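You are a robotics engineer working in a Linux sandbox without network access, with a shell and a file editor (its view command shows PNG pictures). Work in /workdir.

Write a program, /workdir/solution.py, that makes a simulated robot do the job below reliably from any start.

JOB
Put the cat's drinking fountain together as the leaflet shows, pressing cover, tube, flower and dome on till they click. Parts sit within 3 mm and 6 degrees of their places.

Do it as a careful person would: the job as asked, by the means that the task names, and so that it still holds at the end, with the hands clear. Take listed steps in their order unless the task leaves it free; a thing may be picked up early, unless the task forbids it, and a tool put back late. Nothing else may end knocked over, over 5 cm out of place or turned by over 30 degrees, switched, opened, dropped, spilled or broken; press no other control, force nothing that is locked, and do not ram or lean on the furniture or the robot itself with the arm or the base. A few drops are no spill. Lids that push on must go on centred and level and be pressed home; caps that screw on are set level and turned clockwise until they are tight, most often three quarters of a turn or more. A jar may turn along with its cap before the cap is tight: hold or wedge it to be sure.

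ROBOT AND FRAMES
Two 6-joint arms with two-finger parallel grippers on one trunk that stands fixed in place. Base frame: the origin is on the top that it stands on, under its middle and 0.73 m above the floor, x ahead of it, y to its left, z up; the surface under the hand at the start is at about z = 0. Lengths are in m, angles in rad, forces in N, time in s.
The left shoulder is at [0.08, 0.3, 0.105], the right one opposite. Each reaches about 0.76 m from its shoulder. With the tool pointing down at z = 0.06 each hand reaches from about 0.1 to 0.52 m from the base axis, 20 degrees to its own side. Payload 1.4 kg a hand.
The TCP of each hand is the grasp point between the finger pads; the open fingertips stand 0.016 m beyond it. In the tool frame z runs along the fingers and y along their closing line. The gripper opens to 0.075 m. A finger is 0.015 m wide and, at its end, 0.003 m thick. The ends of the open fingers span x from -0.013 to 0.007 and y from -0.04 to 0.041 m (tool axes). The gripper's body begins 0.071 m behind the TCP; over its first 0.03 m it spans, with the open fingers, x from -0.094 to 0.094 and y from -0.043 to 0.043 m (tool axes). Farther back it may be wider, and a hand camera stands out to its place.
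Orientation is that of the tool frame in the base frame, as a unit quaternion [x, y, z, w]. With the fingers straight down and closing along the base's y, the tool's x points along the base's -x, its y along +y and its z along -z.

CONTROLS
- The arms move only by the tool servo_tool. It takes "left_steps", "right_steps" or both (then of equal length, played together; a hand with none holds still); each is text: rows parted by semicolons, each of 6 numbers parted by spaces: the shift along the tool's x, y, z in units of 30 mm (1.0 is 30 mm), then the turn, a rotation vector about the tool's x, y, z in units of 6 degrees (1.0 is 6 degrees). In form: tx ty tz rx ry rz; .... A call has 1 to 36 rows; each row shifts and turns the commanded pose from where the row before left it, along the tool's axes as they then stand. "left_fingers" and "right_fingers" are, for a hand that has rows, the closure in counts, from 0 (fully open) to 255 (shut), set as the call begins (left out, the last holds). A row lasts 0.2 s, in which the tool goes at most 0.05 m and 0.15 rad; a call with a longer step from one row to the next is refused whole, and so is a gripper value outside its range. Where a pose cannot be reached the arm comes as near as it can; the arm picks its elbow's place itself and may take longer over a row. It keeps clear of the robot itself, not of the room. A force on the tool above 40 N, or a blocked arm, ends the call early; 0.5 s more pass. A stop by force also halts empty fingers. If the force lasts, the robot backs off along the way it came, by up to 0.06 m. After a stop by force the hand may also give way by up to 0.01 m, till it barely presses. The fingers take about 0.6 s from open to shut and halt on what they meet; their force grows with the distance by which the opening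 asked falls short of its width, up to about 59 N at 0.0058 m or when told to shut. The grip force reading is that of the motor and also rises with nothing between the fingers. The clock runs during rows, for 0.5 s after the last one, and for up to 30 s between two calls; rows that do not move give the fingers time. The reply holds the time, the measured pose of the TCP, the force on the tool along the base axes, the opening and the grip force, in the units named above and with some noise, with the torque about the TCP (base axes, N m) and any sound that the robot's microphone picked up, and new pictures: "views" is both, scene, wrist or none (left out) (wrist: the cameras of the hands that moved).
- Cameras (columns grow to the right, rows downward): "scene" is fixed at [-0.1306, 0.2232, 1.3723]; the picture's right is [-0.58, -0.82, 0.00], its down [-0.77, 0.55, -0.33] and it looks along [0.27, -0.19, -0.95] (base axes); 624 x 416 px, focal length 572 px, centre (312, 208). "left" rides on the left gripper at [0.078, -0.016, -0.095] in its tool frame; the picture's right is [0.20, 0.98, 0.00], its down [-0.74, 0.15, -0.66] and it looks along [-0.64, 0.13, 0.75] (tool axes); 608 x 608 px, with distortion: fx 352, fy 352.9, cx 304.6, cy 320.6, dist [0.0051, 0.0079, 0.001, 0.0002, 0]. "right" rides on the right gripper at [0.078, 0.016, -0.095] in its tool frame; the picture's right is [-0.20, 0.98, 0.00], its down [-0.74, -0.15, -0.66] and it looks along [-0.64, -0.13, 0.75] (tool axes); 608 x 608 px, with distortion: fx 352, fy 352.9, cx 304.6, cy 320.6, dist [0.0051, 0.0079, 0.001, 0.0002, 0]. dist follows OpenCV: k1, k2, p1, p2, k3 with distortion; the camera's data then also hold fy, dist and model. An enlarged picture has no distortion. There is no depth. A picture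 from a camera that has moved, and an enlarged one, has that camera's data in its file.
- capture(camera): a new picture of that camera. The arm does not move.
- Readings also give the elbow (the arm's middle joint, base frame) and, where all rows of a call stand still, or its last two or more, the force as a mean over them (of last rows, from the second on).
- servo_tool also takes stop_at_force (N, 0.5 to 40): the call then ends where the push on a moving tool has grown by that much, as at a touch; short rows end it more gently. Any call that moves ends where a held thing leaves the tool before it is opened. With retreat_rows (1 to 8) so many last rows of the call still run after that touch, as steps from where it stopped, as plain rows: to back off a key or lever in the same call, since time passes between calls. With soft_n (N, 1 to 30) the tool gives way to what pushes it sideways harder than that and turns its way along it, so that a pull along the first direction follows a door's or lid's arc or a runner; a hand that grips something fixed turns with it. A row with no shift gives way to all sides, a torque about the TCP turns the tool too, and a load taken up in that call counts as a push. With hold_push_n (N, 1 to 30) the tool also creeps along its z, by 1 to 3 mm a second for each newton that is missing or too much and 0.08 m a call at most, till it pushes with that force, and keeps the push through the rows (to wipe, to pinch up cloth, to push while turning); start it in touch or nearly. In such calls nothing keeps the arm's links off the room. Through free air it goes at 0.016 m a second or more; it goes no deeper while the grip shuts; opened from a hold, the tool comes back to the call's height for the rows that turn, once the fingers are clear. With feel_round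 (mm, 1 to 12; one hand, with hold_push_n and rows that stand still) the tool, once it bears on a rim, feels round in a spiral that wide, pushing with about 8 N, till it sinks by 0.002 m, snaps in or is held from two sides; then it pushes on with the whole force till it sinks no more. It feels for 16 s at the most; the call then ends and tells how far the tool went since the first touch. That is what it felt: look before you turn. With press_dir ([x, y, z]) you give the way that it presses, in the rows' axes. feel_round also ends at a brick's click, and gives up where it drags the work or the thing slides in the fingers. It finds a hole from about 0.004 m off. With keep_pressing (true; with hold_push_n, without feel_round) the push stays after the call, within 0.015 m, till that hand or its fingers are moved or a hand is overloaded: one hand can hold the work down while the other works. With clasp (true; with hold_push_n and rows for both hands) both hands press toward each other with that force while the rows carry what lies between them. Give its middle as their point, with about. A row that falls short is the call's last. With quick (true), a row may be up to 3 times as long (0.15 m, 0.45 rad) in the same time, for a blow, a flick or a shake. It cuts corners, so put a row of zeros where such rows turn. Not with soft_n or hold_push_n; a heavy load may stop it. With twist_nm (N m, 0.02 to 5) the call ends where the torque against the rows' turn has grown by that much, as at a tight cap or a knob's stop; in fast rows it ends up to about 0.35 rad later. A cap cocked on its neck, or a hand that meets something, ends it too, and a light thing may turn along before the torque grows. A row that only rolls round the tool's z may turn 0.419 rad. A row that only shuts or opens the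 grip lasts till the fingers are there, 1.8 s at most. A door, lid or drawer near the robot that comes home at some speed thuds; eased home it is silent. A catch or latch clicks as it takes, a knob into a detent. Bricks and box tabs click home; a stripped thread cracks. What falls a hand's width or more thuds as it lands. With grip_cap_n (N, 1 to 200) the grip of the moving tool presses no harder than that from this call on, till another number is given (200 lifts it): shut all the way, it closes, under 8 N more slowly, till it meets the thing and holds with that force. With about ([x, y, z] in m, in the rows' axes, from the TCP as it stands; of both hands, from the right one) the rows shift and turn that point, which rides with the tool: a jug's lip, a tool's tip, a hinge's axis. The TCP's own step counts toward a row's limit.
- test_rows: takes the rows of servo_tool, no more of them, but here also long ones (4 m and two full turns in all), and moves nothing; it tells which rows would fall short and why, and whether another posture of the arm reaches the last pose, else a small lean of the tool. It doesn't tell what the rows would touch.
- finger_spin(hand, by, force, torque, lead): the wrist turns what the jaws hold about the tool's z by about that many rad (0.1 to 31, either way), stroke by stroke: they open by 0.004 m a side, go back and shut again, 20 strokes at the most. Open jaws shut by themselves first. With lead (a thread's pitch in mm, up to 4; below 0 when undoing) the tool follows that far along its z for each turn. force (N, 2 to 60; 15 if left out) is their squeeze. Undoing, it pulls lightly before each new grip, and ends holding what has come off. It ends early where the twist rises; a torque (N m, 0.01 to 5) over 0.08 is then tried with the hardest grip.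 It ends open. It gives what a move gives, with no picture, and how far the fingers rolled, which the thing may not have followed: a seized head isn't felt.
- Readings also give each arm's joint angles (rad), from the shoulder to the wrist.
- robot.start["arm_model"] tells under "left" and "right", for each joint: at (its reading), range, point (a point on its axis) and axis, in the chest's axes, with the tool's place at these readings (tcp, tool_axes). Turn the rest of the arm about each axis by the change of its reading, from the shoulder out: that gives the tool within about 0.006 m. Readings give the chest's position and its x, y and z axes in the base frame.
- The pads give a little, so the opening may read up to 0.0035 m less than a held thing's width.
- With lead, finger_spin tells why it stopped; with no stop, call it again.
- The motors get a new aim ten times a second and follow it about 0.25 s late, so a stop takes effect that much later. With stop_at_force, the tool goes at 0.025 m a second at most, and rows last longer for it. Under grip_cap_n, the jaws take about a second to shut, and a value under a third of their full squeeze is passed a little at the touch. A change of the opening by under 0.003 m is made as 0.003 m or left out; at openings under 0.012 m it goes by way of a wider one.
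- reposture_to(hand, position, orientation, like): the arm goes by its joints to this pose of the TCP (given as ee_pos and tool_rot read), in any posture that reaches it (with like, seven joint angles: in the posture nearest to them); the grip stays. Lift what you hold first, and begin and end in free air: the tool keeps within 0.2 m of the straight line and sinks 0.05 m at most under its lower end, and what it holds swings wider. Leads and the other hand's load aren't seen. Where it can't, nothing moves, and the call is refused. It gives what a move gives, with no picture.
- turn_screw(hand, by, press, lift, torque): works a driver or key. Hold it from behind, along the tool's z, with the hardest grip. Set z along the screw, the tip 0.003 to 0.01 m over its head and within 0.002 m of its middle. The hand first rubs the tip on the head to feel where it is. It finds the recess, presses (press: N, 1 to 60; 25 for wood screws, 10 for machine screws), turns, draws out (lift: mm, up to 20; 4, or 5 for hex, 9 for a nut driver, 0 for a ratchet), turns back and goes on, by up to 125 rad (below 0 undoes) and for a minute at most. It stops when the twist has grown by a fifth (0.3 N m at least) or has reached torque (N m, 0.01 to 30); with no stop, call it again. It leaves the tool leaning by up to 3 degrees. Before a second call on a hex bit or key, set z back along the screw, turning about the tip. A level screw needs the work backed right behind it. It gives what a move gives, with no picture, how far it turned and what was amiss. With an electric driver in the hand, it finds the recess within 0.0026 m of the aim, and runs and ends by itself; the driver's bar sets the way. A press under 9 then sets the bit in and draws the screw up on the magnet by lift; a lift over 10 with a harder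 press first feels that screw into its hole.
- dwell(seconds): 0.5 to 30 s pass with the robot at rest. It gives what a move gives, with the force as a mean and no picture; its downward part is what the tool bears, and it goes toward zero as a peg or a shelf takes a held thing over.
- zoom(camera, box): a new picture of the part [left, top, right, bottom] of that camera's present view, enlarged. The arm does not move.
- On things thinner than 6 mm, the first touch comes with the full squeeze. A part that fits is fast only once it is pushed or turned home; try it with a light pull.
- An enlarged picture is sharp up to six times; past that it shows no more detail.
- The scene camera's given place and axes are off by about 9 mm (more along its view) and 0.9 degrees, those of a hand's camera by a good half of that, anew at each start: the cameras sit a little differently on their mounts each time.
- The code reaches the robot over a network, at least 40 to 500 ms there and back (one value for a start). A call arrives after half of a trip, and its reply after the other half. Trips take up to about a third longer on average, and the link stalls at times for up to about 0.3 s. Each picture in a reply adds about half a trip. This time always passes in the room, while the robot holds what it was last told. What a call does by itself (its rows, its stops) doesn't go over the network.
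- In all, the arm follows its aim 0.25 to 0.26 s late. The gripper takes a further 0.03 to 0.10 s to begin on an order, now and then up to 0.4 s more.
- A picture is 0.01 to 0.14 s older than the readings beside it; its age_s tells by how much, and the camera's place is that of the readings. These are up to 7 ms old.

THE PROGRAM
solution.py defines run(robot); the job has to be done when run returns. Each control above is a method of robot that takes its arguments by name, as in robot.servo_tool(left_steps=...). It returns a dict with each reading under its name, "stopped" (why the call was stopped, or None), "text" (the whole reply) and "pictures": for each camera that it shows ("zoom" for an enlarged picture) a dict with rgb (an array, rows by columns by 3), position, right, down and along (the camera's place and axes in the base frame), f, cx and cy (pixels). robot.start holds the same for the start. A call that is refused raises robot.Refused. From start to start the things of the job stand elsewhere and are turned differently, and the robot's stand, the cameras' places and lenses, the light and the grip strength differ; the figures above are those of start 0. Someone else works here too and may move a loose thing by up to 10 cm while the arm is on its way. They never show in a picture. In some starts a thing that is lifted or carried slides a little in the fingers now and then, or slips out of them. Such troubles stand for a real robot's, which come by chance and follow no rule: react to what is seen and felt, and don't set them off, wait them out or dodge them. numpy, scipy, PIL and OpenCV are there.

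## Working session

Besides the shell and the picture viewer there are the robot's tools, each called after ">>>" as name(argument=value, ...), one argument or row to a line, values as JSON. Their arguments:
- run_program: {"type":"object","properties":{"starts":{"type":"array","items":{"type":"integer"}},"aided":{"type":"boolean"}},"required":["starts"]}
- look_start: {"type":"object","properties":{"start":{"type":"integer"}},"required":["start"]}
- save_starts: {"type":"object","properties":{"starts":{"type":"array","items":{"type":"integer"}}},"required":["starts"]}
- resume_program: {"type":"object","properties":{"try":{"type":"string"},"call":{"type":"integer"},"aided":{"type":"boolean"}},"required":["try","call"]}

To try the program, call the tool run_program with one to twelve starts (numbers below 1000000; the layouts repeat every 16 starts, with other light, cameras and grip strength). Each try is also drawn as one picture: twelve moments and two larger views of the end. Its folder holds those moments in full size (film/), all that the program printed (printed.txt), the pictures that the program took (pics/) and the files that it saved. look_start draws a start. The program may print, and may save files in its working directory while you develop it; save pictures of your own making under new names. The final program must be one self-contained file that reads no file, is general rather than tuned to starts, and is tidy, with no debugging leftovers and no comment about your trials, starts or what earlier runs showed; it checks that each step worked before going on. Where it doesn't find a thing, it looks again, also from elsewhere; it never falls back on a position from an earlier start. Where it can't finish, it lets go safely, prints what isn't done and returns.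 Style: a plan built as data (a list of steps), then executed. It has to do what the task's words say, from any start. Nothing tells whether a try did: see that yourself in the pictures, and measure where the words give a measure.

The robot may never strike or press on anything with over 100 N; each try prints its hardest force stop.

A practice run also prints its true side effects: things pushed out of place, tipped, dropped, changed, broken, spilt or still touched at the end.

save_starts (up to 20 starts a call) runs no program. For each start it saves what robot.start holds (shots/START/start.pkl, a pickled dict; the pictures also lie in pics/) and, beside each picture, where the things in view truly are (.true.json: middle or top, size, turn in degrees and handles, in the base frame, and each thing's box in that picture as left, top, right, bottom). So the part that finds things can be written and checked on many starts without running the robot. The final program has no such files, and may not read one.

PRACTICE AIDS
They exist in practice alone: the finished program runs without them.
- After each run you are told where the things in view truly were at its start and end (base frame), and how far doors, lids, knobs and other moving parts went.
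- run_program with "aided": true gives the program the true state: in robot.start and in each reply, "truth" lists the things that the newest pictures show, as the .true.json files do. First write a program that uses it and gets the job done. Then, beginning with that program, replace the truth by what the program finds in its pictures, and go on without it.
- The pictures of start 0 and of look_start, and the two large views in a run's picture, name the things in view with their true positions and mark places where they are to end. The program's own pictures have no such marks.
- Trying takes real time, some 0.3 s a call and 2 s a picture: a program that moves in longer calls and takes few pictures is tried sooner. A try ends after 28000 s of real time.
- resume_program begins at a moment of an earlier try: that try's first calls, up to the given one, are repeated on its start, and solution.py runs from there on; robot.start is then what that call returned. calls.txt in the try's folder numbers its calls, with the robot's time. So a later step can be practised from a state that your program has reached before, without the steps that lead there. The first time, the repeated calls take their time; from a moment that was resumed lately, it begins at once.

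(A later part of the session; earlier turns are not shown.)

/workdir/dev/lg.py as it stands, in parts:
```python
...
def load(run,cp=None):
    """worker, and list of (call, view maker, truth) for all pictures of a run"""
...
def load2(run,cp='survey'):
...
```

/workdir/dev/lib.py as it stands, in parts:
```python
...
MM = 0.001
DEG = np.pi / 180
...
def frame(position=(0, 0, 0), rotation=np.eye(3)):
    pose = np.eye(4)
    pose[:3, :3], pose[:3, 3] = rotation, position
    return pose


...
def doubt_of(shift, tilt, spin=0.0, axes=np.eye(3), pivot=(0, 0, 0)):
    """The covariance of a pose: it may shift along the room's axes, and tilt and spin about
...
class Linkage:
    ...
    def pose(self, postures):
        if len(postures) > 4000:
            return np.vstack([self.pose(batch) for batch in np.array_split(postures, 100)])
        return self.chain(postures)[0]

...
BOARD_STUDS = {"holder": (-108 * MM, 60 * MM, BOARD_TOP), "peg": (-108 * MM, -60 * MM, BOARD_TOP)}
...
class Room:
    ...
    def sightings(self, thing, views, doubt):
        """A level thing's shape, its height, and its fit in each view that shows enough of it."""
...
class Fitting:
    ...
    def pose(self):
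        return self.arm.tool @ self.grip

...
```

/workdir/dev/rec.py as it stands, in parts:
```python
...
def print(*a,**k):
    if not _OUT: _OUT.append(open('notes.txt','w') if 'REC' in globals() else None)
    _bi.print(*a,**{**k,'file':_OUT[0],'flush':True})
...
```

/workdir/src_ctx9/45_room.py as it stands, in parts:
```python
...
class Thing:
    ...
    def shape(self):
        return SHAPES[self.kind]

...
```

View /workdir/pics/a.png

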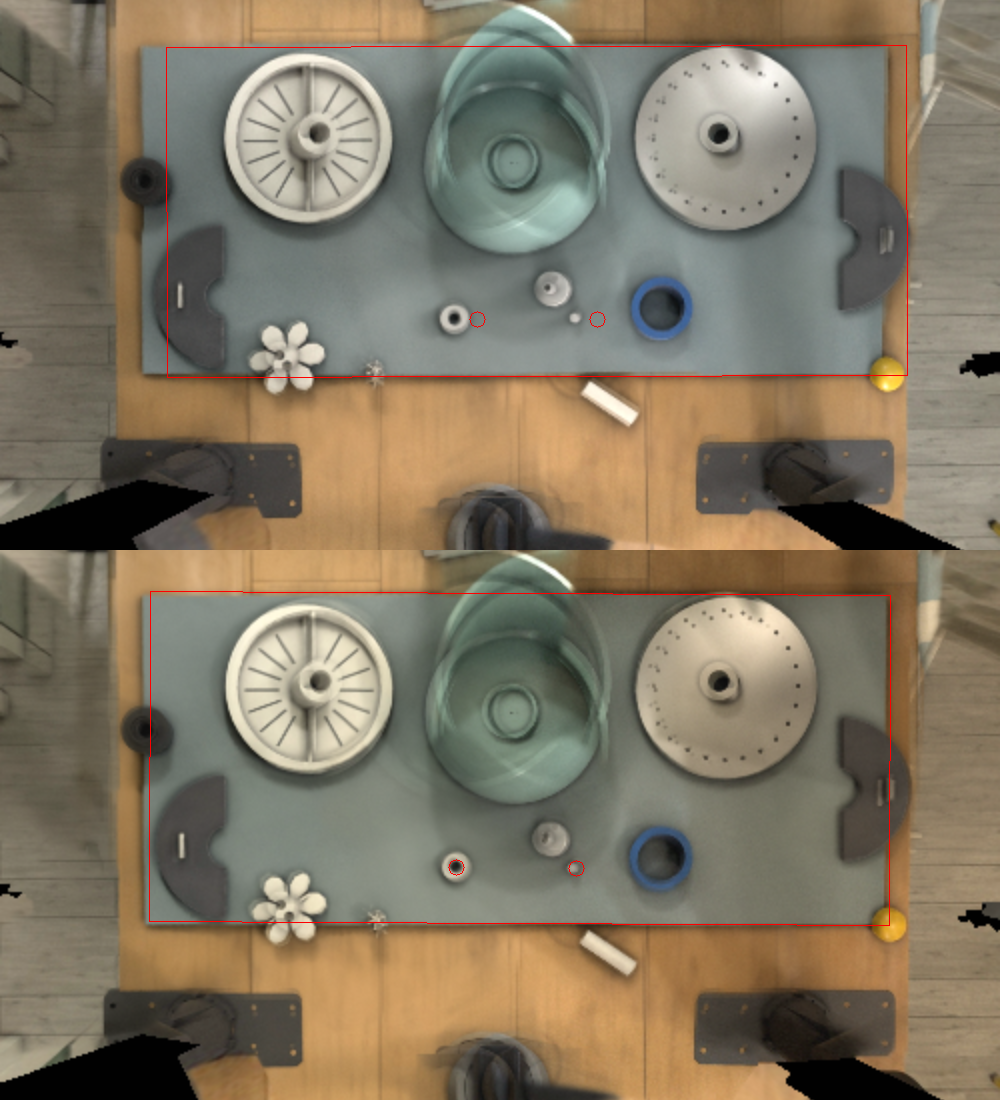

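```bash
cd /workdir/dev && cat > t71.py <<'E'
from lg import *
import time
for run in sys.argv[1:]:
    w,V,R=load2(run,'survey'); room=w.room; B=room.board.pose
    n0=pickle.load(open(glob.glob(f'/workdir/runs/{run}')[0]+'/cp_survey.pkl','rb'))['n']
    vs=[V[n][0]() for n in V if n<=n0 and R[n][0]=='capture']; out=[]; t0=time.process_time()
    for t in room.things.values():
        if t.shape.radius<0.05: t.pose=None
    for s in (0,12,-12,24,-24):
        o=[]
        for kind,place in BOARD_STUDS.items():
            st=room[kind]; st.pose=B@frame(np.array(place)+s*MM*Y); pairs=room.sightings(st,vs,doubt_of([3*MM,4*MM,.3*MM],.3*DEG))[2]
            o.append('%d@%.0f'%(len(pairs),np.median([f.pose[1,3] for _,f in pairs])/MM) if pairs else '0'); st.pose=None
        out.append('%+d: '%s+' '.join(o))
    print(run[-3:],' | '.join(out),'cpu %.0f'%(time.process_time()-t0),flush=True)
E
(python t71.py 041_start138 039_start122 041_start136 041_start130 041_start135 041_start142 > /tmp/a1 & python t71.py 041_start143 041_start132 041_start129 041_start133 041_start134 041_start141 041_start139 > /tmp/a2; wait); cat /tmp/a1 /tmp/a2; grep -n "" ../runs/041_start136/notes.txt | sed -n '/STEP pump/,/STEP imp/p;/STEP foam/,/STEP tube/p;/STEP dish/,/STEP first/p' | grep -v "compare\|measure\| miss\|truth\|CHECK\|gauge" | cut -c1-200 | awk '/ test /{c++; if(c>2) next} !/ test /{if(c>2) print "   ...",c,"tests"; c=0} {print}' | head -90
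```

```text
138 +0: 3@42 3@-74 | +12: 3@42 8@-76 | -12: 0 0 | +24: 3@42 8@-76 | -24: 0 0 cpu 9
122 +0: 3@44 8@-76 | +12: 4@44 7@-76 | -12: 3@44 6@-76 | +24: 2@45 2@-76 | -24: 0 0 cpu 7
136 +0: 5@45 8@-75 | +12: 5@45 7@-75 | -12: 5@45 10@-75 | +24: 2@71 1@-73 | -24: 0 1@-77 cpu 8
130 +0: 3@43 8@-76 | +12: 4@43 7@-76 | -12: 3@43 8@-76 | +24: 1@45 0 | -24: 1@42 0 cpu 8
135 +0: 6@44 8@-76 | +12: 6@44 8@-76 | -12: 6@44 8@-76 | +24: 5@45 2@-76 | -24: 0 1@-91 cpu 6
142 +0: 6@44 9@-76 | +12: 5@44 9@-76 | -12: 6@44 9@-76 | +24: 0 1@-47 | -24: 3@43 3@-77 cpu 6
143 +0: 5@94 8@-25 | +12: 5@94 8@-25 | -12: 5@94 7@-25 | +24: 2@95 4@-24 | -24: 1@94 0 cpu 9
132 +0: 6@45 8@-75 | +12: 7@45 8@-75 | -12: 6@45 8@-75 | +24: 4@45 2@-75 | -24: 1@44 0 cpu 8
129 +0: 5@44 10@-76 | +12: 4@44 9@-76 | -12: 5@44 9@-76 | +24: 2@44 2@-76 | -24: 1@42 1@-79 cpu 9
133 +0: 5@43 10@-77 | +12: 5@43 10@-77 | -12: 6@43 10@-77 | +24: 1@44 1@-78 | -24: 0 2@-79 cpu 8
134 +0: 8@44 9@-75 | +12: 7@45 8@-75 | -12: 7@45 9@-75 | +24: 2@46 2@-71 | -24: 3@46 1@-72 cpu 8
141 +0: 6@45 9@-75 | +12: 5@45 8@-75 | -12: 6@45 9@-75 | +24: 1@45 2@-75 | -24: 0 1@-76 cpu 6
139 +0: 4@95 8@-25 | +12: 5@95 7@-25 | -12: 4@95 8@-25 | +24: 3@96 0 | -24: 0 0 cpu 6
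46:#134 t236 STEP pump True real 1048 cpu 56 rss 374
49:#140 t254 inspect impeller sup 0.70 n344 err[-1.3 -0.1  2. ] tilt 0.3/0 pic 16
50:#143 t263 cut ["left hand out of reach, approached as far as the arm can: row 20 (row 20: the arm would meet the robot's body; short by 0.006 m and 0.122 rad)"]
51:impeller: the left arm's move ended early (None)
52:#149 t278 inspect pump sup 0.63 n380 err[ 0.2 -0.2  0.6] tilt 0.3/0 pic 17
53:#149 t278 fountain [ 0.9 -1.1  0. ]
54:#155 t290 inspect impeller sup 0.69 n337 err[-1.1 -0.   2.1] tilt 0.3/0 pic 18
55:#157 t293 test left 8 left hand would fall short: row 6, 7, 8 (row 6: the arm would meet the robot's body; short by 0.012 m and 0.175 rad; another posture of the arm reaches the last pose)
56:#160 t301 test left 8 left hand would fall short: row 6, 7, 8 (row 6: the arm would meet the robot's body; short by 0.013 m and 0.175 rad; another posture of the arm reaches the last pose)
57:#167 t320 take impeller sup 0.70 n338 err[-1.5  0.7  2.1] tilt 0.0/0 pic 19 [-0.4  0.7 -0.  -0.3  0.1 -0.2]
58:#172 t331 reached [ 0.  -0.7 -0.1 -0.4  0.  -0. ]
59:#173 t335 gap 0.017
60:#176 t337 grip impeller sup 0.65 n302 err[-0.8  0.9  1.5] tilt 0.3/0 pic 20 [-1.5 -0.5 -1.2  0.4  0.2 -0.1]
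61:#179 t346 grip impeller sup 0.68 n302 err[ 0.7 -0.4  1.3] tilt 1.3/2 pic 21 [ 0.3  0.2 -0.7 -0.2 -0.2  0.1]
69:#193 t375 entered [ 0.2 -0.8  9.7 -0.   0.5 -0.2] [-2.9, -1.8, 0.8]
73:#196 t377 sunk 6 6.3596
74:#196 t377 set [ 0.2 -0.3  6.4 -0.   0.2 -0.1] [3.6, 4.3, 1.2]
76:#199 t381 check [ 0.1 -0.   0.6  0.5 -0.5  0.3]
77:#199 t381 STEP impeller True real 1542 cpu 69 rss 374
139:#304 t577 STEP foam ring True real 2506 cpu 84 rss 374
142:#305 t577 test left 10 left hand would fall short: row 6, 7, 8, 9, 10 (row 6: the arm would meet the robot's body; short by 0.013 m and 0.209 rad; another posture of the arm reaches the last pose)
143:#308 t583 test left 10 left hand would fall short: row 6, 7, 8, 9, 10 (row 6: the arm would meet the robot's body; short by 0.014 m and 0.209 rad; another posture of the arm reaches the last pose)
144:#314 t600 inspect tube sup 0.83 n216 err[-1.9  0.8  1.6] tilt 90.3/90 pic 56
145:#316 t604 test left 15 left hand would fall short: row 12, 13, 14 (row 12: the arm would meet the robot's body; short by 0.006 m and 0.035 rad; no clear posture reaches the last pose from here; it
146:#317 t604 test left 17 left hand would fall short: row 14, 15, 16 (row 14: the arm would meet the robot's body; short by 0.014 m and 0.0 rad; no clear posture reaches the last pose from here; it d
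   ... 42 tests
187:tube: there is no way to the tube
188:#389 t732 inspect cover sup 0.79 n353 err[-1.4  1.6  1.2] tilt 0.2/0 pic 57
189:#389 t732 fountain [-0.8  0.7  0. ]
190:#395 t748 inspect tube sup 0.83 n217 err[-1.8  0.5  1.4] tilt 90.4/90 pic 58
191:#397 t752 test left 16 left hand would fall short: row 11, 12, 13, 14, 15 (row 11: the arm would meet the robot's body; short by 0.004 m and 0.035 rad; no clear posture reaches the last pose from 
192:#400 t756 test left 16 left hand would fall short: row 11, 12, 13, 14, 15 (row 11: the arm would meet the robot's body; short by 0.004 m and 0.035 rad; no clear posture reaches the last pose from 
   ... 49 tests
240:tube: there is no way to the tube
241:#479 t884 inspect cover sup 0.79 n356 err[-1.2  1.6  1.1] tilt 0.2/0 pic 59
242:#479 t884 fountain [-0.6  0.7  0. ]
243:#485 t899 inspect tube sup 0.83 n217 err[-2.   0.8  1.5] tilt 90.3/90 pic 60
244:#490 t910 test left 15 left hand would fall short: row 13, 14 (row 13: the arm would meet the robot's body; short by 0.007 m and 0.035 rad; no clear posture reaches the last pose from here; it doe
245:#495 t923 test right 20 right hand would fall short: row 19 (row 19: the arm would meet the other arm; short by 0.01 m and 0.0 rad; another posture of the arm reaches the last pose)
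   ... 38 tests
282:tube: there is no way to the tube
283:#558 t1030 inspect cover sup 0.79 n353 err[-1.6  1.7  1.3] tilt 0.3/0 pic 61
284:#558 t1030 fountain [-0.9  0.8  0. ]
285:#564 t1045 inspect tube sup 0.83 n217 err[-1.7  0.6  1.5] tilt 90.3/90 pic 62
286:#566 t1049 test left 16 left hand would fall short: row 14, 15 (row 14: the arm would meet the robot's body; short by 0.007 m and 0.052 rad; no clear posture reaches the last pose from here; it do
287:#569 t1053 test left 16 left hand would fall short: row 14, 15 (row 14: the arm would meet the robot's body; short by 0.007 m and 0.052 rad; no clear posture reaches the last pose from here; it do
   ... 13 tests
299:#592 t1096 take tube sup 0.89 n209 err[-0.6  0.1  2.4] tilt 88.9/90 pic 63 [ 1.1 -0.5  0.2  1.4 -0.1 -0.2]
300:#597 t1104 reached [ 0.2  0.5 -1.   0.  -0.3 -0. ]
301:#598 t1106 gap 0.015
302:#600 t1108 grip tube sup 0.85 n141 err[-0.8 -0.9  2. ] tilt 89.7/90 pic 64 [-1.   0.1  2.1 -0.2 -1.8  0.4]
303:#600 t1108 meeting [0.01, 0.07, 2.31, 1.14, 0.43, 1.11] [0.92, -0.19, 2.1, 0.37, 0.98, -1.61] 3.4567
305:tube: the tube has slipped out of the fingers
306:#608 t1124 inspect cover sup 0.75 n340 err[-1.1  1.3  1.5] tilt 0.1/0 pic 65
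307:#608 t1124 fountain [-0.5  0.4  0. ]
308:#620 t1139 suspect tube sup 0.79 n227 err[-0.4  0.8  2.7] tilt 89.9/90 pic
309:#626 t1154 inspect tube sup 0.83 n212 err[-1.6  1.3  2.2] tilt 89.9/90 pic 66
310:#628 t1158 test left 10 left hand would fall short: row 5, 6, 7, 8, 9, 10 (row 5: the arm would meet the robot's body; short by 0.017 m and 0.227 rad; no clear posture reaches the last pose from h
311:#631 t1165 test left 10 left hand would fall short: row 5, 6, 7, 8, 9, 10 (row 5: the arm would meet the robot's body; short by 0.017 m and 0.227 rad; no clear posture reaches the last pose from h
   ... 28 tests
338:#676 t1228 take tube sup 0.93 n238 err[-0.9  0.2  2.8] tilt 89.5/90 pic 67 [ 0.5 -1.2  0.4  0.4  0.2 -0.4]
339:#679 t1236 reached [ 0.2 -0.6 -0.7 -0.2  0.1  0. ]
340:#680 t1238 gap 0.0149
341:#682 t1239 grip tube sup 0.82 n176 err[0.2 0.7 2.1] tilt 90.0/90 pic 68 [-1.5  0.6  1.6 -0.2 -0.1  0.8]
342:#682 t1239 meeting [0.25, 0.1, 1.81, 1.16, 0.97, 1.64] [0.61, -0.14, 2.38, -0.21, 0.64, -1.61] 3.5454
343:#683 t1239 test left 10 left hand would fall short: row 1, 2, 3, 4, 5, 6 (row 1: the arm would meet the robot's body; short by 0.005 m and 0.07 rad; another posture of the arm reaches the last pos
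344:#686 t1250 grip tube sup 0.88 n174 err[0.9 0.5 1. ] tilt 106.5/70 pic 69 [ 0.2  1.   1.  -0.3 -3.1  0.3]
345:#691 t1262 take tube sup 0.69 n177 err[ 1.6  1.4 -0.2] tilt 110.2/70 pic 70 [ 2.2  2.4  1.5 -3.5  1.   0.7]
346:#694 t1268 reached [-0.3  0.5 -0.6 -0.1  0.1  0.1]
347:#695 t1271 gap 0.015
348:#698 t1274 grip tube sup 0.65 n140 err[-0.   2.5  0.1] tilt 69.8/70 pic 71 [-1.6  0.3  2.  -0.  -0.4  0. ]
349:#701 t1281 grip tube sup 0.72 n140 err[0.2 2.4 0.1] tilt 1.7/2 pic 72 [-0.1 -0.4  0.1  0.1  0.   0.1]
357:#715 t1312 entered [-0.7 -1.   8.  -0.9  0.7 -0.1] [-1.5, -2.4, 0.0]
360:#718 t1312 grip tube sup 0.70 n140 err[0.6 1.5 0.6] tilt 1.5/1 pic 79 [-0.1 -0.1 -0.   0.1 -0.  -0. ]
362:#719 t1315 sunk 0 0.8041
363:#720 t1316 set [-0.   0.4 -0.4 -0.2 -0.   0.1] [-1.2, -1.8, 1.7]
364:#728 t1325 inspect tube sup 0.70 n189 err[0.3 1.9 0.7] tilt 0.4/0 pic 80
365:#734 t1334 inspect flower sup 0.75 n341 err[-0.7  1.   1.9] tilt 0.3/0 pic 81
366:#739 t1347 take flower sup 0.74 n304 err[0.  1.5 0.9] tilt 0.3/0 pic 82 [ 0.6  0.6 -1.   0.2  0.5 -0.1]
367:#744 t1355 reached [ 0.8  0.9  1.7  0.4 -0.2  0.2]
368:#745 t1358 gap 0.0229
369:#747 t1359 grip flower sup 0.69 n237 err[0.9 1.3 0.6] tilt 0.4/0 pic 83 [-1.  -0.2 -1.1  0.1 -0.3 -0.5]
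370:#750 t1365 grip flower sup 0.67 n243 err[1.  1.1 1. ] tilt 0.0/0 pic 84 [-0.2  0.1 -0.   0.1 -0.1 -0.1]
382:#764 t1384 entered [ 0.3 -0.4  2.2 -1.   0.9 -0.1] [-1.0, -1.0, -0.6]
386:#767 t1386 set [ 0.5  0.3  1.4 -0.4  0.4  0.1] [2.0, 2.3, 7.1]
391:GAUGE 1.72 up True [0.222, -0.075, 0.038] [0.222, -0.075, 0.073] 0
392:#789 t1430 take flower sup 0.70 n328 err[0.4 0.9 1.5] tilt 0.4/0 pic 97 [ 0.2 -1.1  2.5 -0.3 -0.3  0.2]
393:#799 t1451 reached [ 0.1  1.2  1.6  0.3 -0.3 -0. ]
394:#800 t1454 gap 0.0231
395:#802 t1455 grip flower sup 0.64 n252 err[0.4 0.5 1. ] tilt 0.7/1 pic 98 [-0.4  0.5 -1.6 -1.5 -0.2  0.7]
```

```bash
cd /workdir; ls; wc -l src/*.py; cat src/70_build.py
```

```text
all.txt
build.sh
dev
pics
runs
shots
solution.py
src
src_ctx10
src_ctx7
src_ctx9
start0
    89 src/00_head.py
   183 src/10_shape.py
    50 src/15_parts.py
   142 src/20_view.py
   115 src/25_fit.py
   494 src/30_arm.py
   185 src/40_find.py
   179 src/45_room.py
   149 src/50_space.py
   225 src/55_scout.py
   228 src/60_handle.py
   480 src/70_build.py
  2519 total


# ---------------------------------------------------------------- putting parts in place

@dataclass(frozen=True)
class Step:
    """One step of the leaflet. Heights are in mm."""
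    part: str
    seat: str               # the thing that the part is lined up with
    height: float           # of the part above its seat, when it is home
    hover: float            # the height above home at which it is lined up
    mouth: float            # the height above home at which it first meets a close fit
    hold: Hold              # how the part is held to put it in place
    spares: tuple = ()      # how it is picked up if it does not stand upright
    click: bool = False     # whether it has to be pressed home
    drop: float = 0         # how far above home it is let go
    guide: str = ""         # what it is lined up with instead, if it hides the seat altogether
    wide: bool = False      # whether it hides both from the camera of the hand that holds it
    elevation: float = 45   # from which the other hand's camera watches (degrees)
    trial: tuple = ()       # the steps of a dry fit that shows which end of the part is its top
    stays: bool = True      # whether the part is meant to stay there


class Builder(Handler):
    """Lines parts up over their seats, and sets or presses them down."""

    def homes(self, step):
        """The poses in which a step's part is in its place."""
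        seat = self.room[step.seat]
        place = carry(seat.pose, Z * step.height * MM)
        if step.part.endswith("filter"):
            sides = [frame(place, seat.pose[:3, :3] @ turn(spin * Z)) @ frame((FILTER_OFFSET + 0.8) * MM * X)
                     for spin in (0, np.pi)]
            taken = [thing.pose for thing in self.room.standing() if thing.kind == "filter" and thing.fitted]
            return [side for side in sides if all(side[:3, 0] @ other[:3, 0] < 0 for other in taken)]
        spins = (80, 90, 100, 260, 270, 280) if step.part == "dish" else range(0, 360, 10)
        return [frame(place, turn(spin * DEG * Z)) for spin in spins]

    def placing(self, arm, step, grip, space):
        """The best home pose for a part so held (None if out of reach), and the hand's room there."""
        homes = self.homes(step)
        tools = np.array([shifted(home, Z * step.drop * MM) @ inverse(grip) for home in homes])
        postures, eases = within_reach(arm, tools, Z * (step.hover - step.drop + 4) * MM)
        merits = eases - 0.3 * np.abs(postures[:, 5])
        options = [(-np.inf, None, -np.inf, 0)]
        for k in [k for k in np.argsort(-merits)[:8] if eases[k]]:
            clear = space.for_hand(tools[k], step.hold.opening(6)).min()
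            options.append((merits[k] + min(clear / (3 * MM), 1), homes[k], clear, eases[k]))
        return max(options, key=lambda option: option[0])[1:]

    def judge(self, step):
        """A test of whether a part in some grip of some arm can be put in place."""
        part, verdicts = self.room[step.part], {}
        spaces = {arm: Space(self.room, arm, [part], alone=True) for arm in self.arms}

        def suits(arm, grip, planned=True):
            grip = part.right_way_up(grip)
            key = arm, tuple((grip if part.shape.fold in (1, 2) else grip[:, 2:]).round(3).flat)
            if key not in verdicts and angle(grip[:3, 2], -Z) < 35 * DEG:
                verdicts[key] = self.placing(arm, step, grip, spaces[arm])[1:]
            clear, at_ease = verdicts.get(key, (-1, 0))
            return clear > 0.5 * MM and at_ease > 0.35 if planned else clear > -2 * MM
        return suits

    def final_grasp(self, step, pose, suits):
        """The best grasp, if there is one, in which a part at that pose can go straight to its place."""
        grasps = self.grasps(self.room[step.part], pose, step.hold)
        return next((grasp for grasp in grasps if suits(grasp.arm, grasp.grip)), None)

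    def first_grasp(self, step, suits):
        """The best grasp of a part where it lies, even if the grip has to be changed afterwards."""
        part = self.room[step.part]
        final = self.final_grasp(step, part.pose, suits)
        if final and final.merit > 1:
            return final
        options = [(final.merit + 0.7, final)] if final else []
        for hold in step.hold, *step.spares:
            handicap = 0.6 if step.spares and hold is step.hold else 0
            options += [(grasp.merit - handicap, grasp) for grasp in self.grasps(part, part.pose, hold)[:1]]
        if not options:
            raise Mishap(f"the {step.part} cannot be reached")
        return max(options, key=lambda option: option[0])[1]

    def pick_up(self, step, suits):
        """Picks a part up with the best grasp that the arms have a way to."""
        for _ in range(25):
            with suppress(NoWay):
                return self.take(self.room[step.part], self.first_grasp(step, suits))
        raise Mishap(f"there is no way to the {step.part}")

    def change_grip(self, arm, step, suits):
        """Stands the load down where it can be taken better, or passes it to the other hand."""
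        def upright_in(_, grip):
            return angle(grip[:3, 2], -Z) < 35 * DEG

        if angle(arm.grip[:3, 2], -Z) < 55 * DEG:
            for pose, posture in islice(self.free_spots(arm), 60):
                final = self.final_grasp(step, pose, suits)
                if final and final.merit > 1.3:
                    with suppress(NoWay):
                        return self.stand_down(arm, pose, posture)
        wishes = [(step.hold, suits), (step.hold, upright_in)]
        wishes += [(hold, lambda *_: True) for hold in (*step.spares, step.hold)]
        if not any(self.hand_over(arm, *wish) for wish in wishes):
            raise Mishap(f"there is no way to get a better grip on the {step.part}")

    def fetch(self, step):
        """Gets a step's part into a hand, in a grip that lets it be put in place; gives the arm."""
        part, suits = self.room[step.part], self.judge(step)
        for _ in range(8):
            arm = self.holder()
            if arm is None:
                self.seek(part)
                self.pick_up(step, suits)
            elif arm.held is not part:
                self.put_away(arm)
            elif arm.hold == step.hold and suits(arm, arm.grip, planned=False):
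                return arm
            else:
                self.change_grip(arm, step, suits)
        raise Mishap(f"the {step.part} cannot be taken in a grip that suits")

    def glance(self, arm, step, guide, thing, pose):
        """Where a picture shows a thing near a pose, counted from where it shows the guide."""
        seat = self.room[step.seat]
        points = np.vstack([surround(thing.shape, pose, 5 * MM), surround(guide.shape, guide.pose, 5 * MM)])
        if seat is self.room.basin:
            points = points[np.linalg.norm(points - pose[:3, 3], axis=1) < 0.045]
        view, others = arm.look(points), self.room.solids(guide, thing)
        view.blockers = [body for body in view.blockers if body[0] is not thing.shape]
        doubt = doubt_of(2.5 * MM, 0.5 * DEG, spin_doubt(guide.shape) / 8, guide.pose[:3, :3],
                         Z * guide.shape.height)
        base = locate([view], guide.shape, guide.pose, doubt, others + [(thing.shape, pose)])
        doubt = doubt_of((1 if arm.held is thing else 2.5) * MM, 1.5 * DEG, spin_doubt(thing.shape) / 4,
                         pose[:3, :3])
        fit = locate([view], thing.shape, pose, doubt, others + [(guide.shape, base.pose)])
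        mouth = carry(seat.pose, Z * (step.height + step.mouth) * MM)
        seen = carry(base.pose @ inverse(guide.pose), mouth)
        counted = frame(mouth, turn(between(base.pose, guide.pose)[5] * Z)) @ shifted(fit.pose, -seen)
        SHOT("compare", view, [(thing.shape, fit.pose), (guide.shape, base.pose)], others, round(fit.support, 2), fit.count, round(base.support, 2), base.count, mouth - seen, between(pose, counted))
        if min(fit.support, base.support) < 0.4 or min(fit.count, base.count) < 25:
            return None
        effect = np.c_[np.eye(3), np.cross(np.eye(3), mouth - guide.pose[:3, 3]).T]
        line = (pose[:3, 3] - view.eye) * (0.004 + 0.25 * MM / min(thing.shape.radius, guide.shape.radius))
        doubt = fit.doubt + doubt_of(0.15 * MM, 0.4 * DEG, 0.4 * DEG)
        doubt[:3, :3] += effect @ base.doubt @ effect.T + np.outer(line, line)
        return Fit(counted, fit.support, fit.count, doubt)

    def glances(self, step, guide, thing):
        """Fits of a standing thing to the guide: first from where the cameras are, then
        from new sides."""
        eyes, targets = [], [(thing.shape, thing.pose)]
        arms = sorted(self.arms, key=lambda arm: np.linalg.norm(arm.tool[:3, 3] - thing.middle))
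        for arm, move in (arms[0], False), (arms[1], False), (arms[0], True), (arms[0], True):
            if move:
                self.vantage(arm, targets, 50, eyes, 0.17 + thing.shape.radius)
            camera = arm.camera(arm.tool)
            if camera.share_seen(*targets[0], []) > 0.3 and np.linalg.norm(camera.eye - thing.middle) < 0.32:
                eyes.append(camera.eye)
                yield from filter(None, [self.glance(arm, step, guide, thing, thing.pose)])

    def refer(self, step):
        """Measures how a seat stands to the step's guide, before the part comes to hide it."""
        seat = self.room[step.seat]
        fits = list(islice(self.glances(step, self.room[step.guide], seat), 2))
        pose, _ = fuse(seat.pose, doubt_of([1.5 * MM, 1.5 * MM, 3 * MM], 0.7 * DEG), fits)
        NOTE("refer", len(fits), between(seat.pose, pose))
        top = Z * seat.shape.height
        seat.pose = shifted(seat.pose, (carry(pose, top) - carry(seat.pose, top)) * [1, 1, 0])

    def install(self, arm, step):
        """Takes the held part to its place, sets or presses it down and lets go."""
        if step.trial and not arm.held.top_known:
            raise Mishap(f"it is no longer known which end of the {step.part} is its top")
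        home = self.placing(arm, step, arm.grip, Space(self.room, arm, alone=True))[0]
        if home is None:
            raise NoWay(f"the {step.part} cannot be brought to its place")
        fitting = Fitting(self, arm, step, home)
        fitting.arrive()
        try:
            fitting.enter()
            fitting.put_down()
        except Mishap:
            if not (step.click and arm.clicked and arm.held):
                fitting.withdraw()
                raise
        arm.held.fitted = step.stays
        self.release(arm, fitting.home)

    def check(self, step):
        """Makes sure that a part that has been let go sits in its place."""
        part, fits = self.room[step.part], []
        pose = part.pose
        for fit in self.glances(step, self.room[step.seat], part):
            fits.append(fit)
            pose, _ = fuse(part.pose, doubt_of(5 * MM, 5 * DEG, 5 * DEG), fits)
            miss = between(part.pose, pose)
            NOTE("check", miss)
            if np.linalg.norm(miss[:3] * [1, 1, 0.8]) < 3 * MM and np.linalg.norm(miss[3:5]) < 4.5 * DEG:
                part.pose = nudged(part.pose, miss * np.eye(6)[5])
                return
        part.pose, part.fitted = pose, False
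        raise Mishap(f"the {step.part} does not sit in its place")

    def in_place(self, step):
        """Whether a step's part is known to be about where the step puts it."""
        part = self.room[step.part]
        middle = carry(self.homes(step)[0], Z * part.shape.height / 2)
        return part.pose is not None and np.linalg.norm(part.middle - middle) < 7 * MM

    def gauge(self, step):
        """How far above home (mm) a part lies on a slim seat, as seen from all sides."""
        part, seat = self.room[step.part], self.room[step.seat]
        targets, others = [(thing.shape, thing.pose) for thing in (part, seat)], self.room.solids(part, seat)
        eyes, heights = [], []
        for arm in self.arms * 4:
            with suppress(NoWay):
                self.vantage(arm, targets, 30, eyes)
                view = arm.look(np.vstack([surround(*target, 5 * MM) for target in targets]))
                eyes.append(view.eye)
                top = locate([view], part.shape, part.pose, doubt_of(2 * MM, 1.5 * DEG, 2 * DEG), others)
                under = frame(top.pose[:3, 3] - Z * step.height * MM)
                doubt = doubt_of([0.2 * MM, 0.2 * MM, 2 * MM], 0.3 * DEG, pivot=Z * seat.shape.height)
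                foot = locate([view], seat.shape, under, doubt, [*others, (part.shape, top.pose)])
                SHOT("gauge", view, [(part.shape, top.pose), (seat.shape, foot.pose)], others, top.support, top.count, foot.support, foot.count, float((under - foot.pose)[2, 3] / MM), "elev", float(np.arcsin(unit(view.eye - foot.pose[:3, 3])[2]) / DEG), between(part.pose, top.pose))
                if min(top.support, foot.support) > 0.45 and foot.count > 60:
                    heights.append((under - foot.pose)[2, 3] / MM)
            if len(heights) == 4:
                break
        if len(heights) < 2 or abs(np.median(heights)) > 2.5:
            self.seek(part)
            raise Mishap(f"the {step.part} does not lie on the {step.seat}")
        return np.median(heights)

    def find_top(self, stand, probe):
        """Finds out which end of a part has the catch for another, as its ends look alike. The
        part is stood up and the other laid on it loosely; a catch holds that a little higher."""
        part = self.room[stand.part]
        if not self.in_place(stand):
            self.install(self.fetch(stand), stand)
        if not self.in_place(probe):
            self.seek(part)
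            if not self.in_place(stand):
                raise Mishap(f"the {stand.part} does not stand on the {stand.seat}")
            part.pose = frame([*part.middle[:2], BOARD_TOP])
            self.install(self.fetch(probe), probe)
        caught = self.gauge(probe) > CATCH_HEIGHT
        self.pick_up(probe, self.judge(probe))
        self.put_away(self.holder())
        part.pose, part.top_known = part.pose @ part.shape.flips[0 if caught else 1], True

    def attempt(self, step, number):
        """One try at a step. After a mishap the fountain may have moved, or the grip be a bad one."""
        part, holder = self.room[step.part], self.holder()
        if holder:
            holder.measure_grip()
            if number % 3 == 0:
                self.put_away(holder)
        if number:
            with suppress(Mishap):
                self.follow_fountain(self.room[step.guide or step.seat])
        if not part.fitted:
            if step.trial and not part.top_known:
                self.find_top(*step.trial)
            if step.guide and not self.holder():
                self.refer(step)
            self.install(self.fetch(step), step)
        if not step.click:
            self.check(step)

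    def build(self, step):
        """Does one step, trying again after a mishap; tells whether it was done."""
        for arm in self.arms:
            arm.failures = []
        for number in range(ATTEMPTS):
            try:
                self.attempt(step, number)
                return True
            except Mishap as mishap:
                print(f"{step.part}: {mishap}")
        return False

    def finish(self):
        """Stands down whatever is still held, and takes both hands clear."""
        for _ in range(3):
            with suppress(Mishap):
                if self.holder():
                    self.put_away(self.holder())
        for arm in self.arms * 2:
            with suppress(Mishap):
                self.park(arm)


class Fitting:
    """Brings a held part exactly over its home, and down into it. Heights count from home, in mm."""

    def __init__(self, builder, arm, step, home):
        self.builder, self.arm, self.step, self.home = builder, arm, step, home
        self.part, self.guide = arm.held, builder.room[step.guide or step.seat]
        self.grip = arm.grip        # takes up the arm's own error as well, as the seat shows it
        self.doubt = doubt_of(3 * MM, 0.7 * DEG, 1 * DEG)
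        arm.clicked = False

    @property
    def pose(self):
        return self.arm.tool @ self.grip

    @property
    def height(self):
        return (self.pose - self.home)[2, 3] / MM

    def tool_at(self, height):
        return shifted(self.home, Z * height * MM) @ inverse(self.grip)

    def arrive(self):
        """Takes the part above its place, and the other hand's camera to where it sees both."""
        arm, step = self.arm, self.step
        over = arm.true.solve(self.tool_at(step.hover + 3))[0][0]
        self.builder.travel(arm, over, [self.tool_at(step.drop)])
        arm.measure_grip()
        self.grip = arm.grip
        arm.settle(self.tool_at(step.hover), 2 * MM)
        seen = self.watch([arm.other.told.points[0] if step.wide else arm.eye])
        if step.wide or not seen:
            seen |= self.watch([arm.other.eye])
        if not seen:
            raise Mishap(f"the {step.part} and its seat cannot be seen")

    def watch(self, eyes):
        """Measures with the other hand's camera, from where that hand is not in the way down."""
        arm, targets = self.arm, [(self.part.shape, self.pose), (self.guide.shape, self.guide.pose)]
        down = arm.true.solve(self.tool_at(self.step.drop - 10), arm.posture)[0][0]
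        for _ in range(4):
            self.builder.vantage(arm.other, targets, self.step.elevation, eyes, 0.22)
            if arm.obstacle([*(arm.posture + 1.5 * SHAKE[:2, None]), arm.posture, down]) is None:
                break
            arm.other.failures.append(arm.other.posture)
        return self.measure()

    def measure(self):
        """Looks how the part stands to its seat; tells whether that could be seen."""
        arm, step = self.arm, self.step
        fits = [self.builder.glance(viewer, step, self.guide, self.part, arm.tool @ arm.grip)
                for viewer in ([arm.other] if step.wide else [arm.other, arm])]
        if not all(fits):
            self.mind_slide()
        fits = list(filter(None, fits))
        pose, doubt = fuse(self.pose, self.doubt, fits)
        NOTE("measure", between(self.pose, pose), "to home", between(self.home, pose))
        self.grip, self.doubt = inverse(arm.tool) @ pose, doubt + doubt_of(0.5 * MM, 0.2 * DEG, 0.2 * DEG)
        if self.part.shape.fold != 1:
            self.home = frame(self.home[:3, 3], levelled(pose)[:3, :3])
        return bool(fits)

    def mind_slide(self):
        """Looks whether the part has slid in the fingers, and allows for that."""
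        arm, before = self.arm, self.arm.grip
        arm.measure_grip()
        slide = between(before, arm.grip)
        if np.linalg.norm(slide[:3]) > 2.5 * MM or angle(before[:3, 2], arm.grip[:3, 2]) > 3.5 * DEG:
            self.grip = self.grip @ inverse(before) @ arm.grip
            self.doubt = self.doubt + doubt_of(2 * MM, 1 * DEG, 1 * DEG)
        else:
            arm.grip = before

    def hover(self, aside):
        """Holds the part where the shoulder alone would swing it to the mouth, or a little aside."""
        arm, step = self.arm, self.step

        def goal():
            posture = arm.true.solve(shifted(self.tool_at(step.mouth), aside), arm.posture)[0][0]
            return arm.true.pose(posture - arm.tip_down((step.hover - step.mouth) * MM))

        for tries in range(7):
            arm.settle(goal(), 0.75 * MM, self.grip)
            self.measure()
            miss = arm.miss(goal(), self.grip)
            NOTE("miss", miss)
            if max(np.hypot(*miss[:2]) / MM, np.linalg.norm(miss[3:]) / (1.6 * DEG)) < 0.75 + 0.1 * tries:
                return
        raise Mishap(f"the {step.part} cannot be lined up")

    def enter(self):
        """Lowers the part into the mouth of its seat, and on down. Only the shoulder moves at the
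        mouth, as the other joints would slip sideways. If the part lands on the rim it is lined
        up anew, as seen from another side."""
        arm, step = self.arm, self.step
        for tries, aside in enumerate(FEELERS):
            self.hover(aside)
            swing_down = arm.tip_down(max(self.height - step.mouth + 3, 1) * MM)
            arm.urge(arm.command + swing_down + 0.022 * np.sign(swing_down))
            NOTE("entered", between(self.home, self.pose), arm.force.tolist())
            if not step.hold.squeeze:
                self.mind_slide()
            self.measure()
            level = angle(self.pose[:3, 2], self.home[:3, 2]) < 4.5 * DEG
            if arm.clicked or level and self.height < max(step.mouth - 2.2, 2) and self.sink():
                return
            self.withdraw()
            if tries % 3 == 1:
                self.doubt = self.doubt + doubt_of(1.5 * MM, 0.5 * DEG)
                with suppress(NoWay):
                    self.watch([arm.other.eye])
        raise Mishap(f"the {step.part} does not go onto its seat")

    def sink(self):
        """Lowers the part by stages to where it is let go or pressed; tells whether it followed."""
        stages = self.step.drop + np.array([max(self.height - self.step.drop - 12, 0), 0])
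        for height in stages:
            if self.height > height + 3:
                self.arm.glide(self.tool_at(height))
                NOTE("sunk", height, self.height)
            if self.height > height + 7:
                return False
        return True

    def put_down(self):
        """Sets the part firmly on its seat, and presses ever harder if it has to click."""
        arm, step, point = self.arm, self.step, self.home[:3, 3]
        if step.click:
            with suppress(NoWay):
                self.builder.park(arm.other)
            arm.set_fingers(0, FIRM)
            for force in PUSHES:
                if not arm.clicked:
                    arm.bear(self.tool_at(0), point, force)
                    NOTE("push", force, arm.clicked, between(self.home, self.pose), arm.force.tolist())
            if not arm.clicked:
                raise Mishap(f"the {step.part} does not click")
        if not step.drop:
            arm.bear(self.tool_at(0), point, 4)
        NOTE("set", between(self.home, self.pose), arm.force.tolist())

    def withdraw(self):
        """Lifts the hand straight off the fountain."""
        self.arm.rise(max(self.step.hover + 3 - self.height, 0) * MM)


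def SHOT(*a):
    pass


ATTEMPTS = 7
FIRM = 50                           # N of squeeze on a part that is pressed home
PUSHES = range(8, 44, 5)            # N
FEELERS = [np.zeros(3)] * 3 + [np.r_[polar(1.3 * MM, k * 144 * DEG), 0] for k in range(5)]
CATCH_HEIGHT = 0.25                 # mm above home; on its catch the flower lies higher, else lower

FILTER_TAB = Hold(4, 13, 15, 25, (90, 270), 8)
TUBE = Hold(16, 40, 14), (Hold(16, 16, 90), Hold(16, 16, 270), Hold(16, 13, 166))
FLOWER = Hold(24, 18.5, 18), (Hold(24, 3.5, 180),)
DRY_FIT = (Step("tube", "peg", 0, 20, 14, *TUBE, stays=False),
           Step("flower", "tube", 50, 14, 8, *FLOWER, stays=False))

PLAN = [
    Step("pump", "basin", 8.5, 12, 6, Hold(42, 15, 9)),
    Step("impeller", "pump", 11.4, 23, 14.6, Hold(17.5, 20.5, 12, 15, tuple(range(0, 360, 60))),
         (Hold(10.3, 5.5, 180, 15),), drop=6),
    Step("cover", "pump", 26, 14, 3, Hold(33, 8, 12), (Hold(10, 20, 0),), click=True),
    Step("foam ring", "cover", -20.4, 48, 20.4, Hold(58, 10, 11, 0), drop=15),
    Step("tube", "cover", 14, 15, 10, *TUBE, click=True, trial=DRY_FIT),
    Step("dish", "tube", 1.5, 62, 56.5, Hold(38, 18, 18), wide=True, elevation=20),
    Step("first filter", "dish", 3.5, 27, 10.5, FILTER_TAB),
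    Step("second filter", "dish", 3.5, 27, 10.5, FILTER_TAB),
    Step("plate", "tube", 20.8, 43, 30.2, Hold(34, 17.5, 18), guide="basin", wide=True, elevation=35),
    Step("flower", "tube", 50, 14, 8, *FLOWER, click=True, guide="plate"),
    Step("dome", "flower", 18, 14, 8, Hold(32, 7, 18), click=True),
]


def run(robot):
    builder, todo = Builder(robot), list(PLAN)
    try:
        builder.survey()
        while todo and builder.build(todo[0]):
            todo.pop(0)
    except Mishap as mishap:
        print(mishap)
    builder.finish()
    print("Not done: " + ", ".join(step.part for step in todo) if todo else "The fountain is put together.")
```

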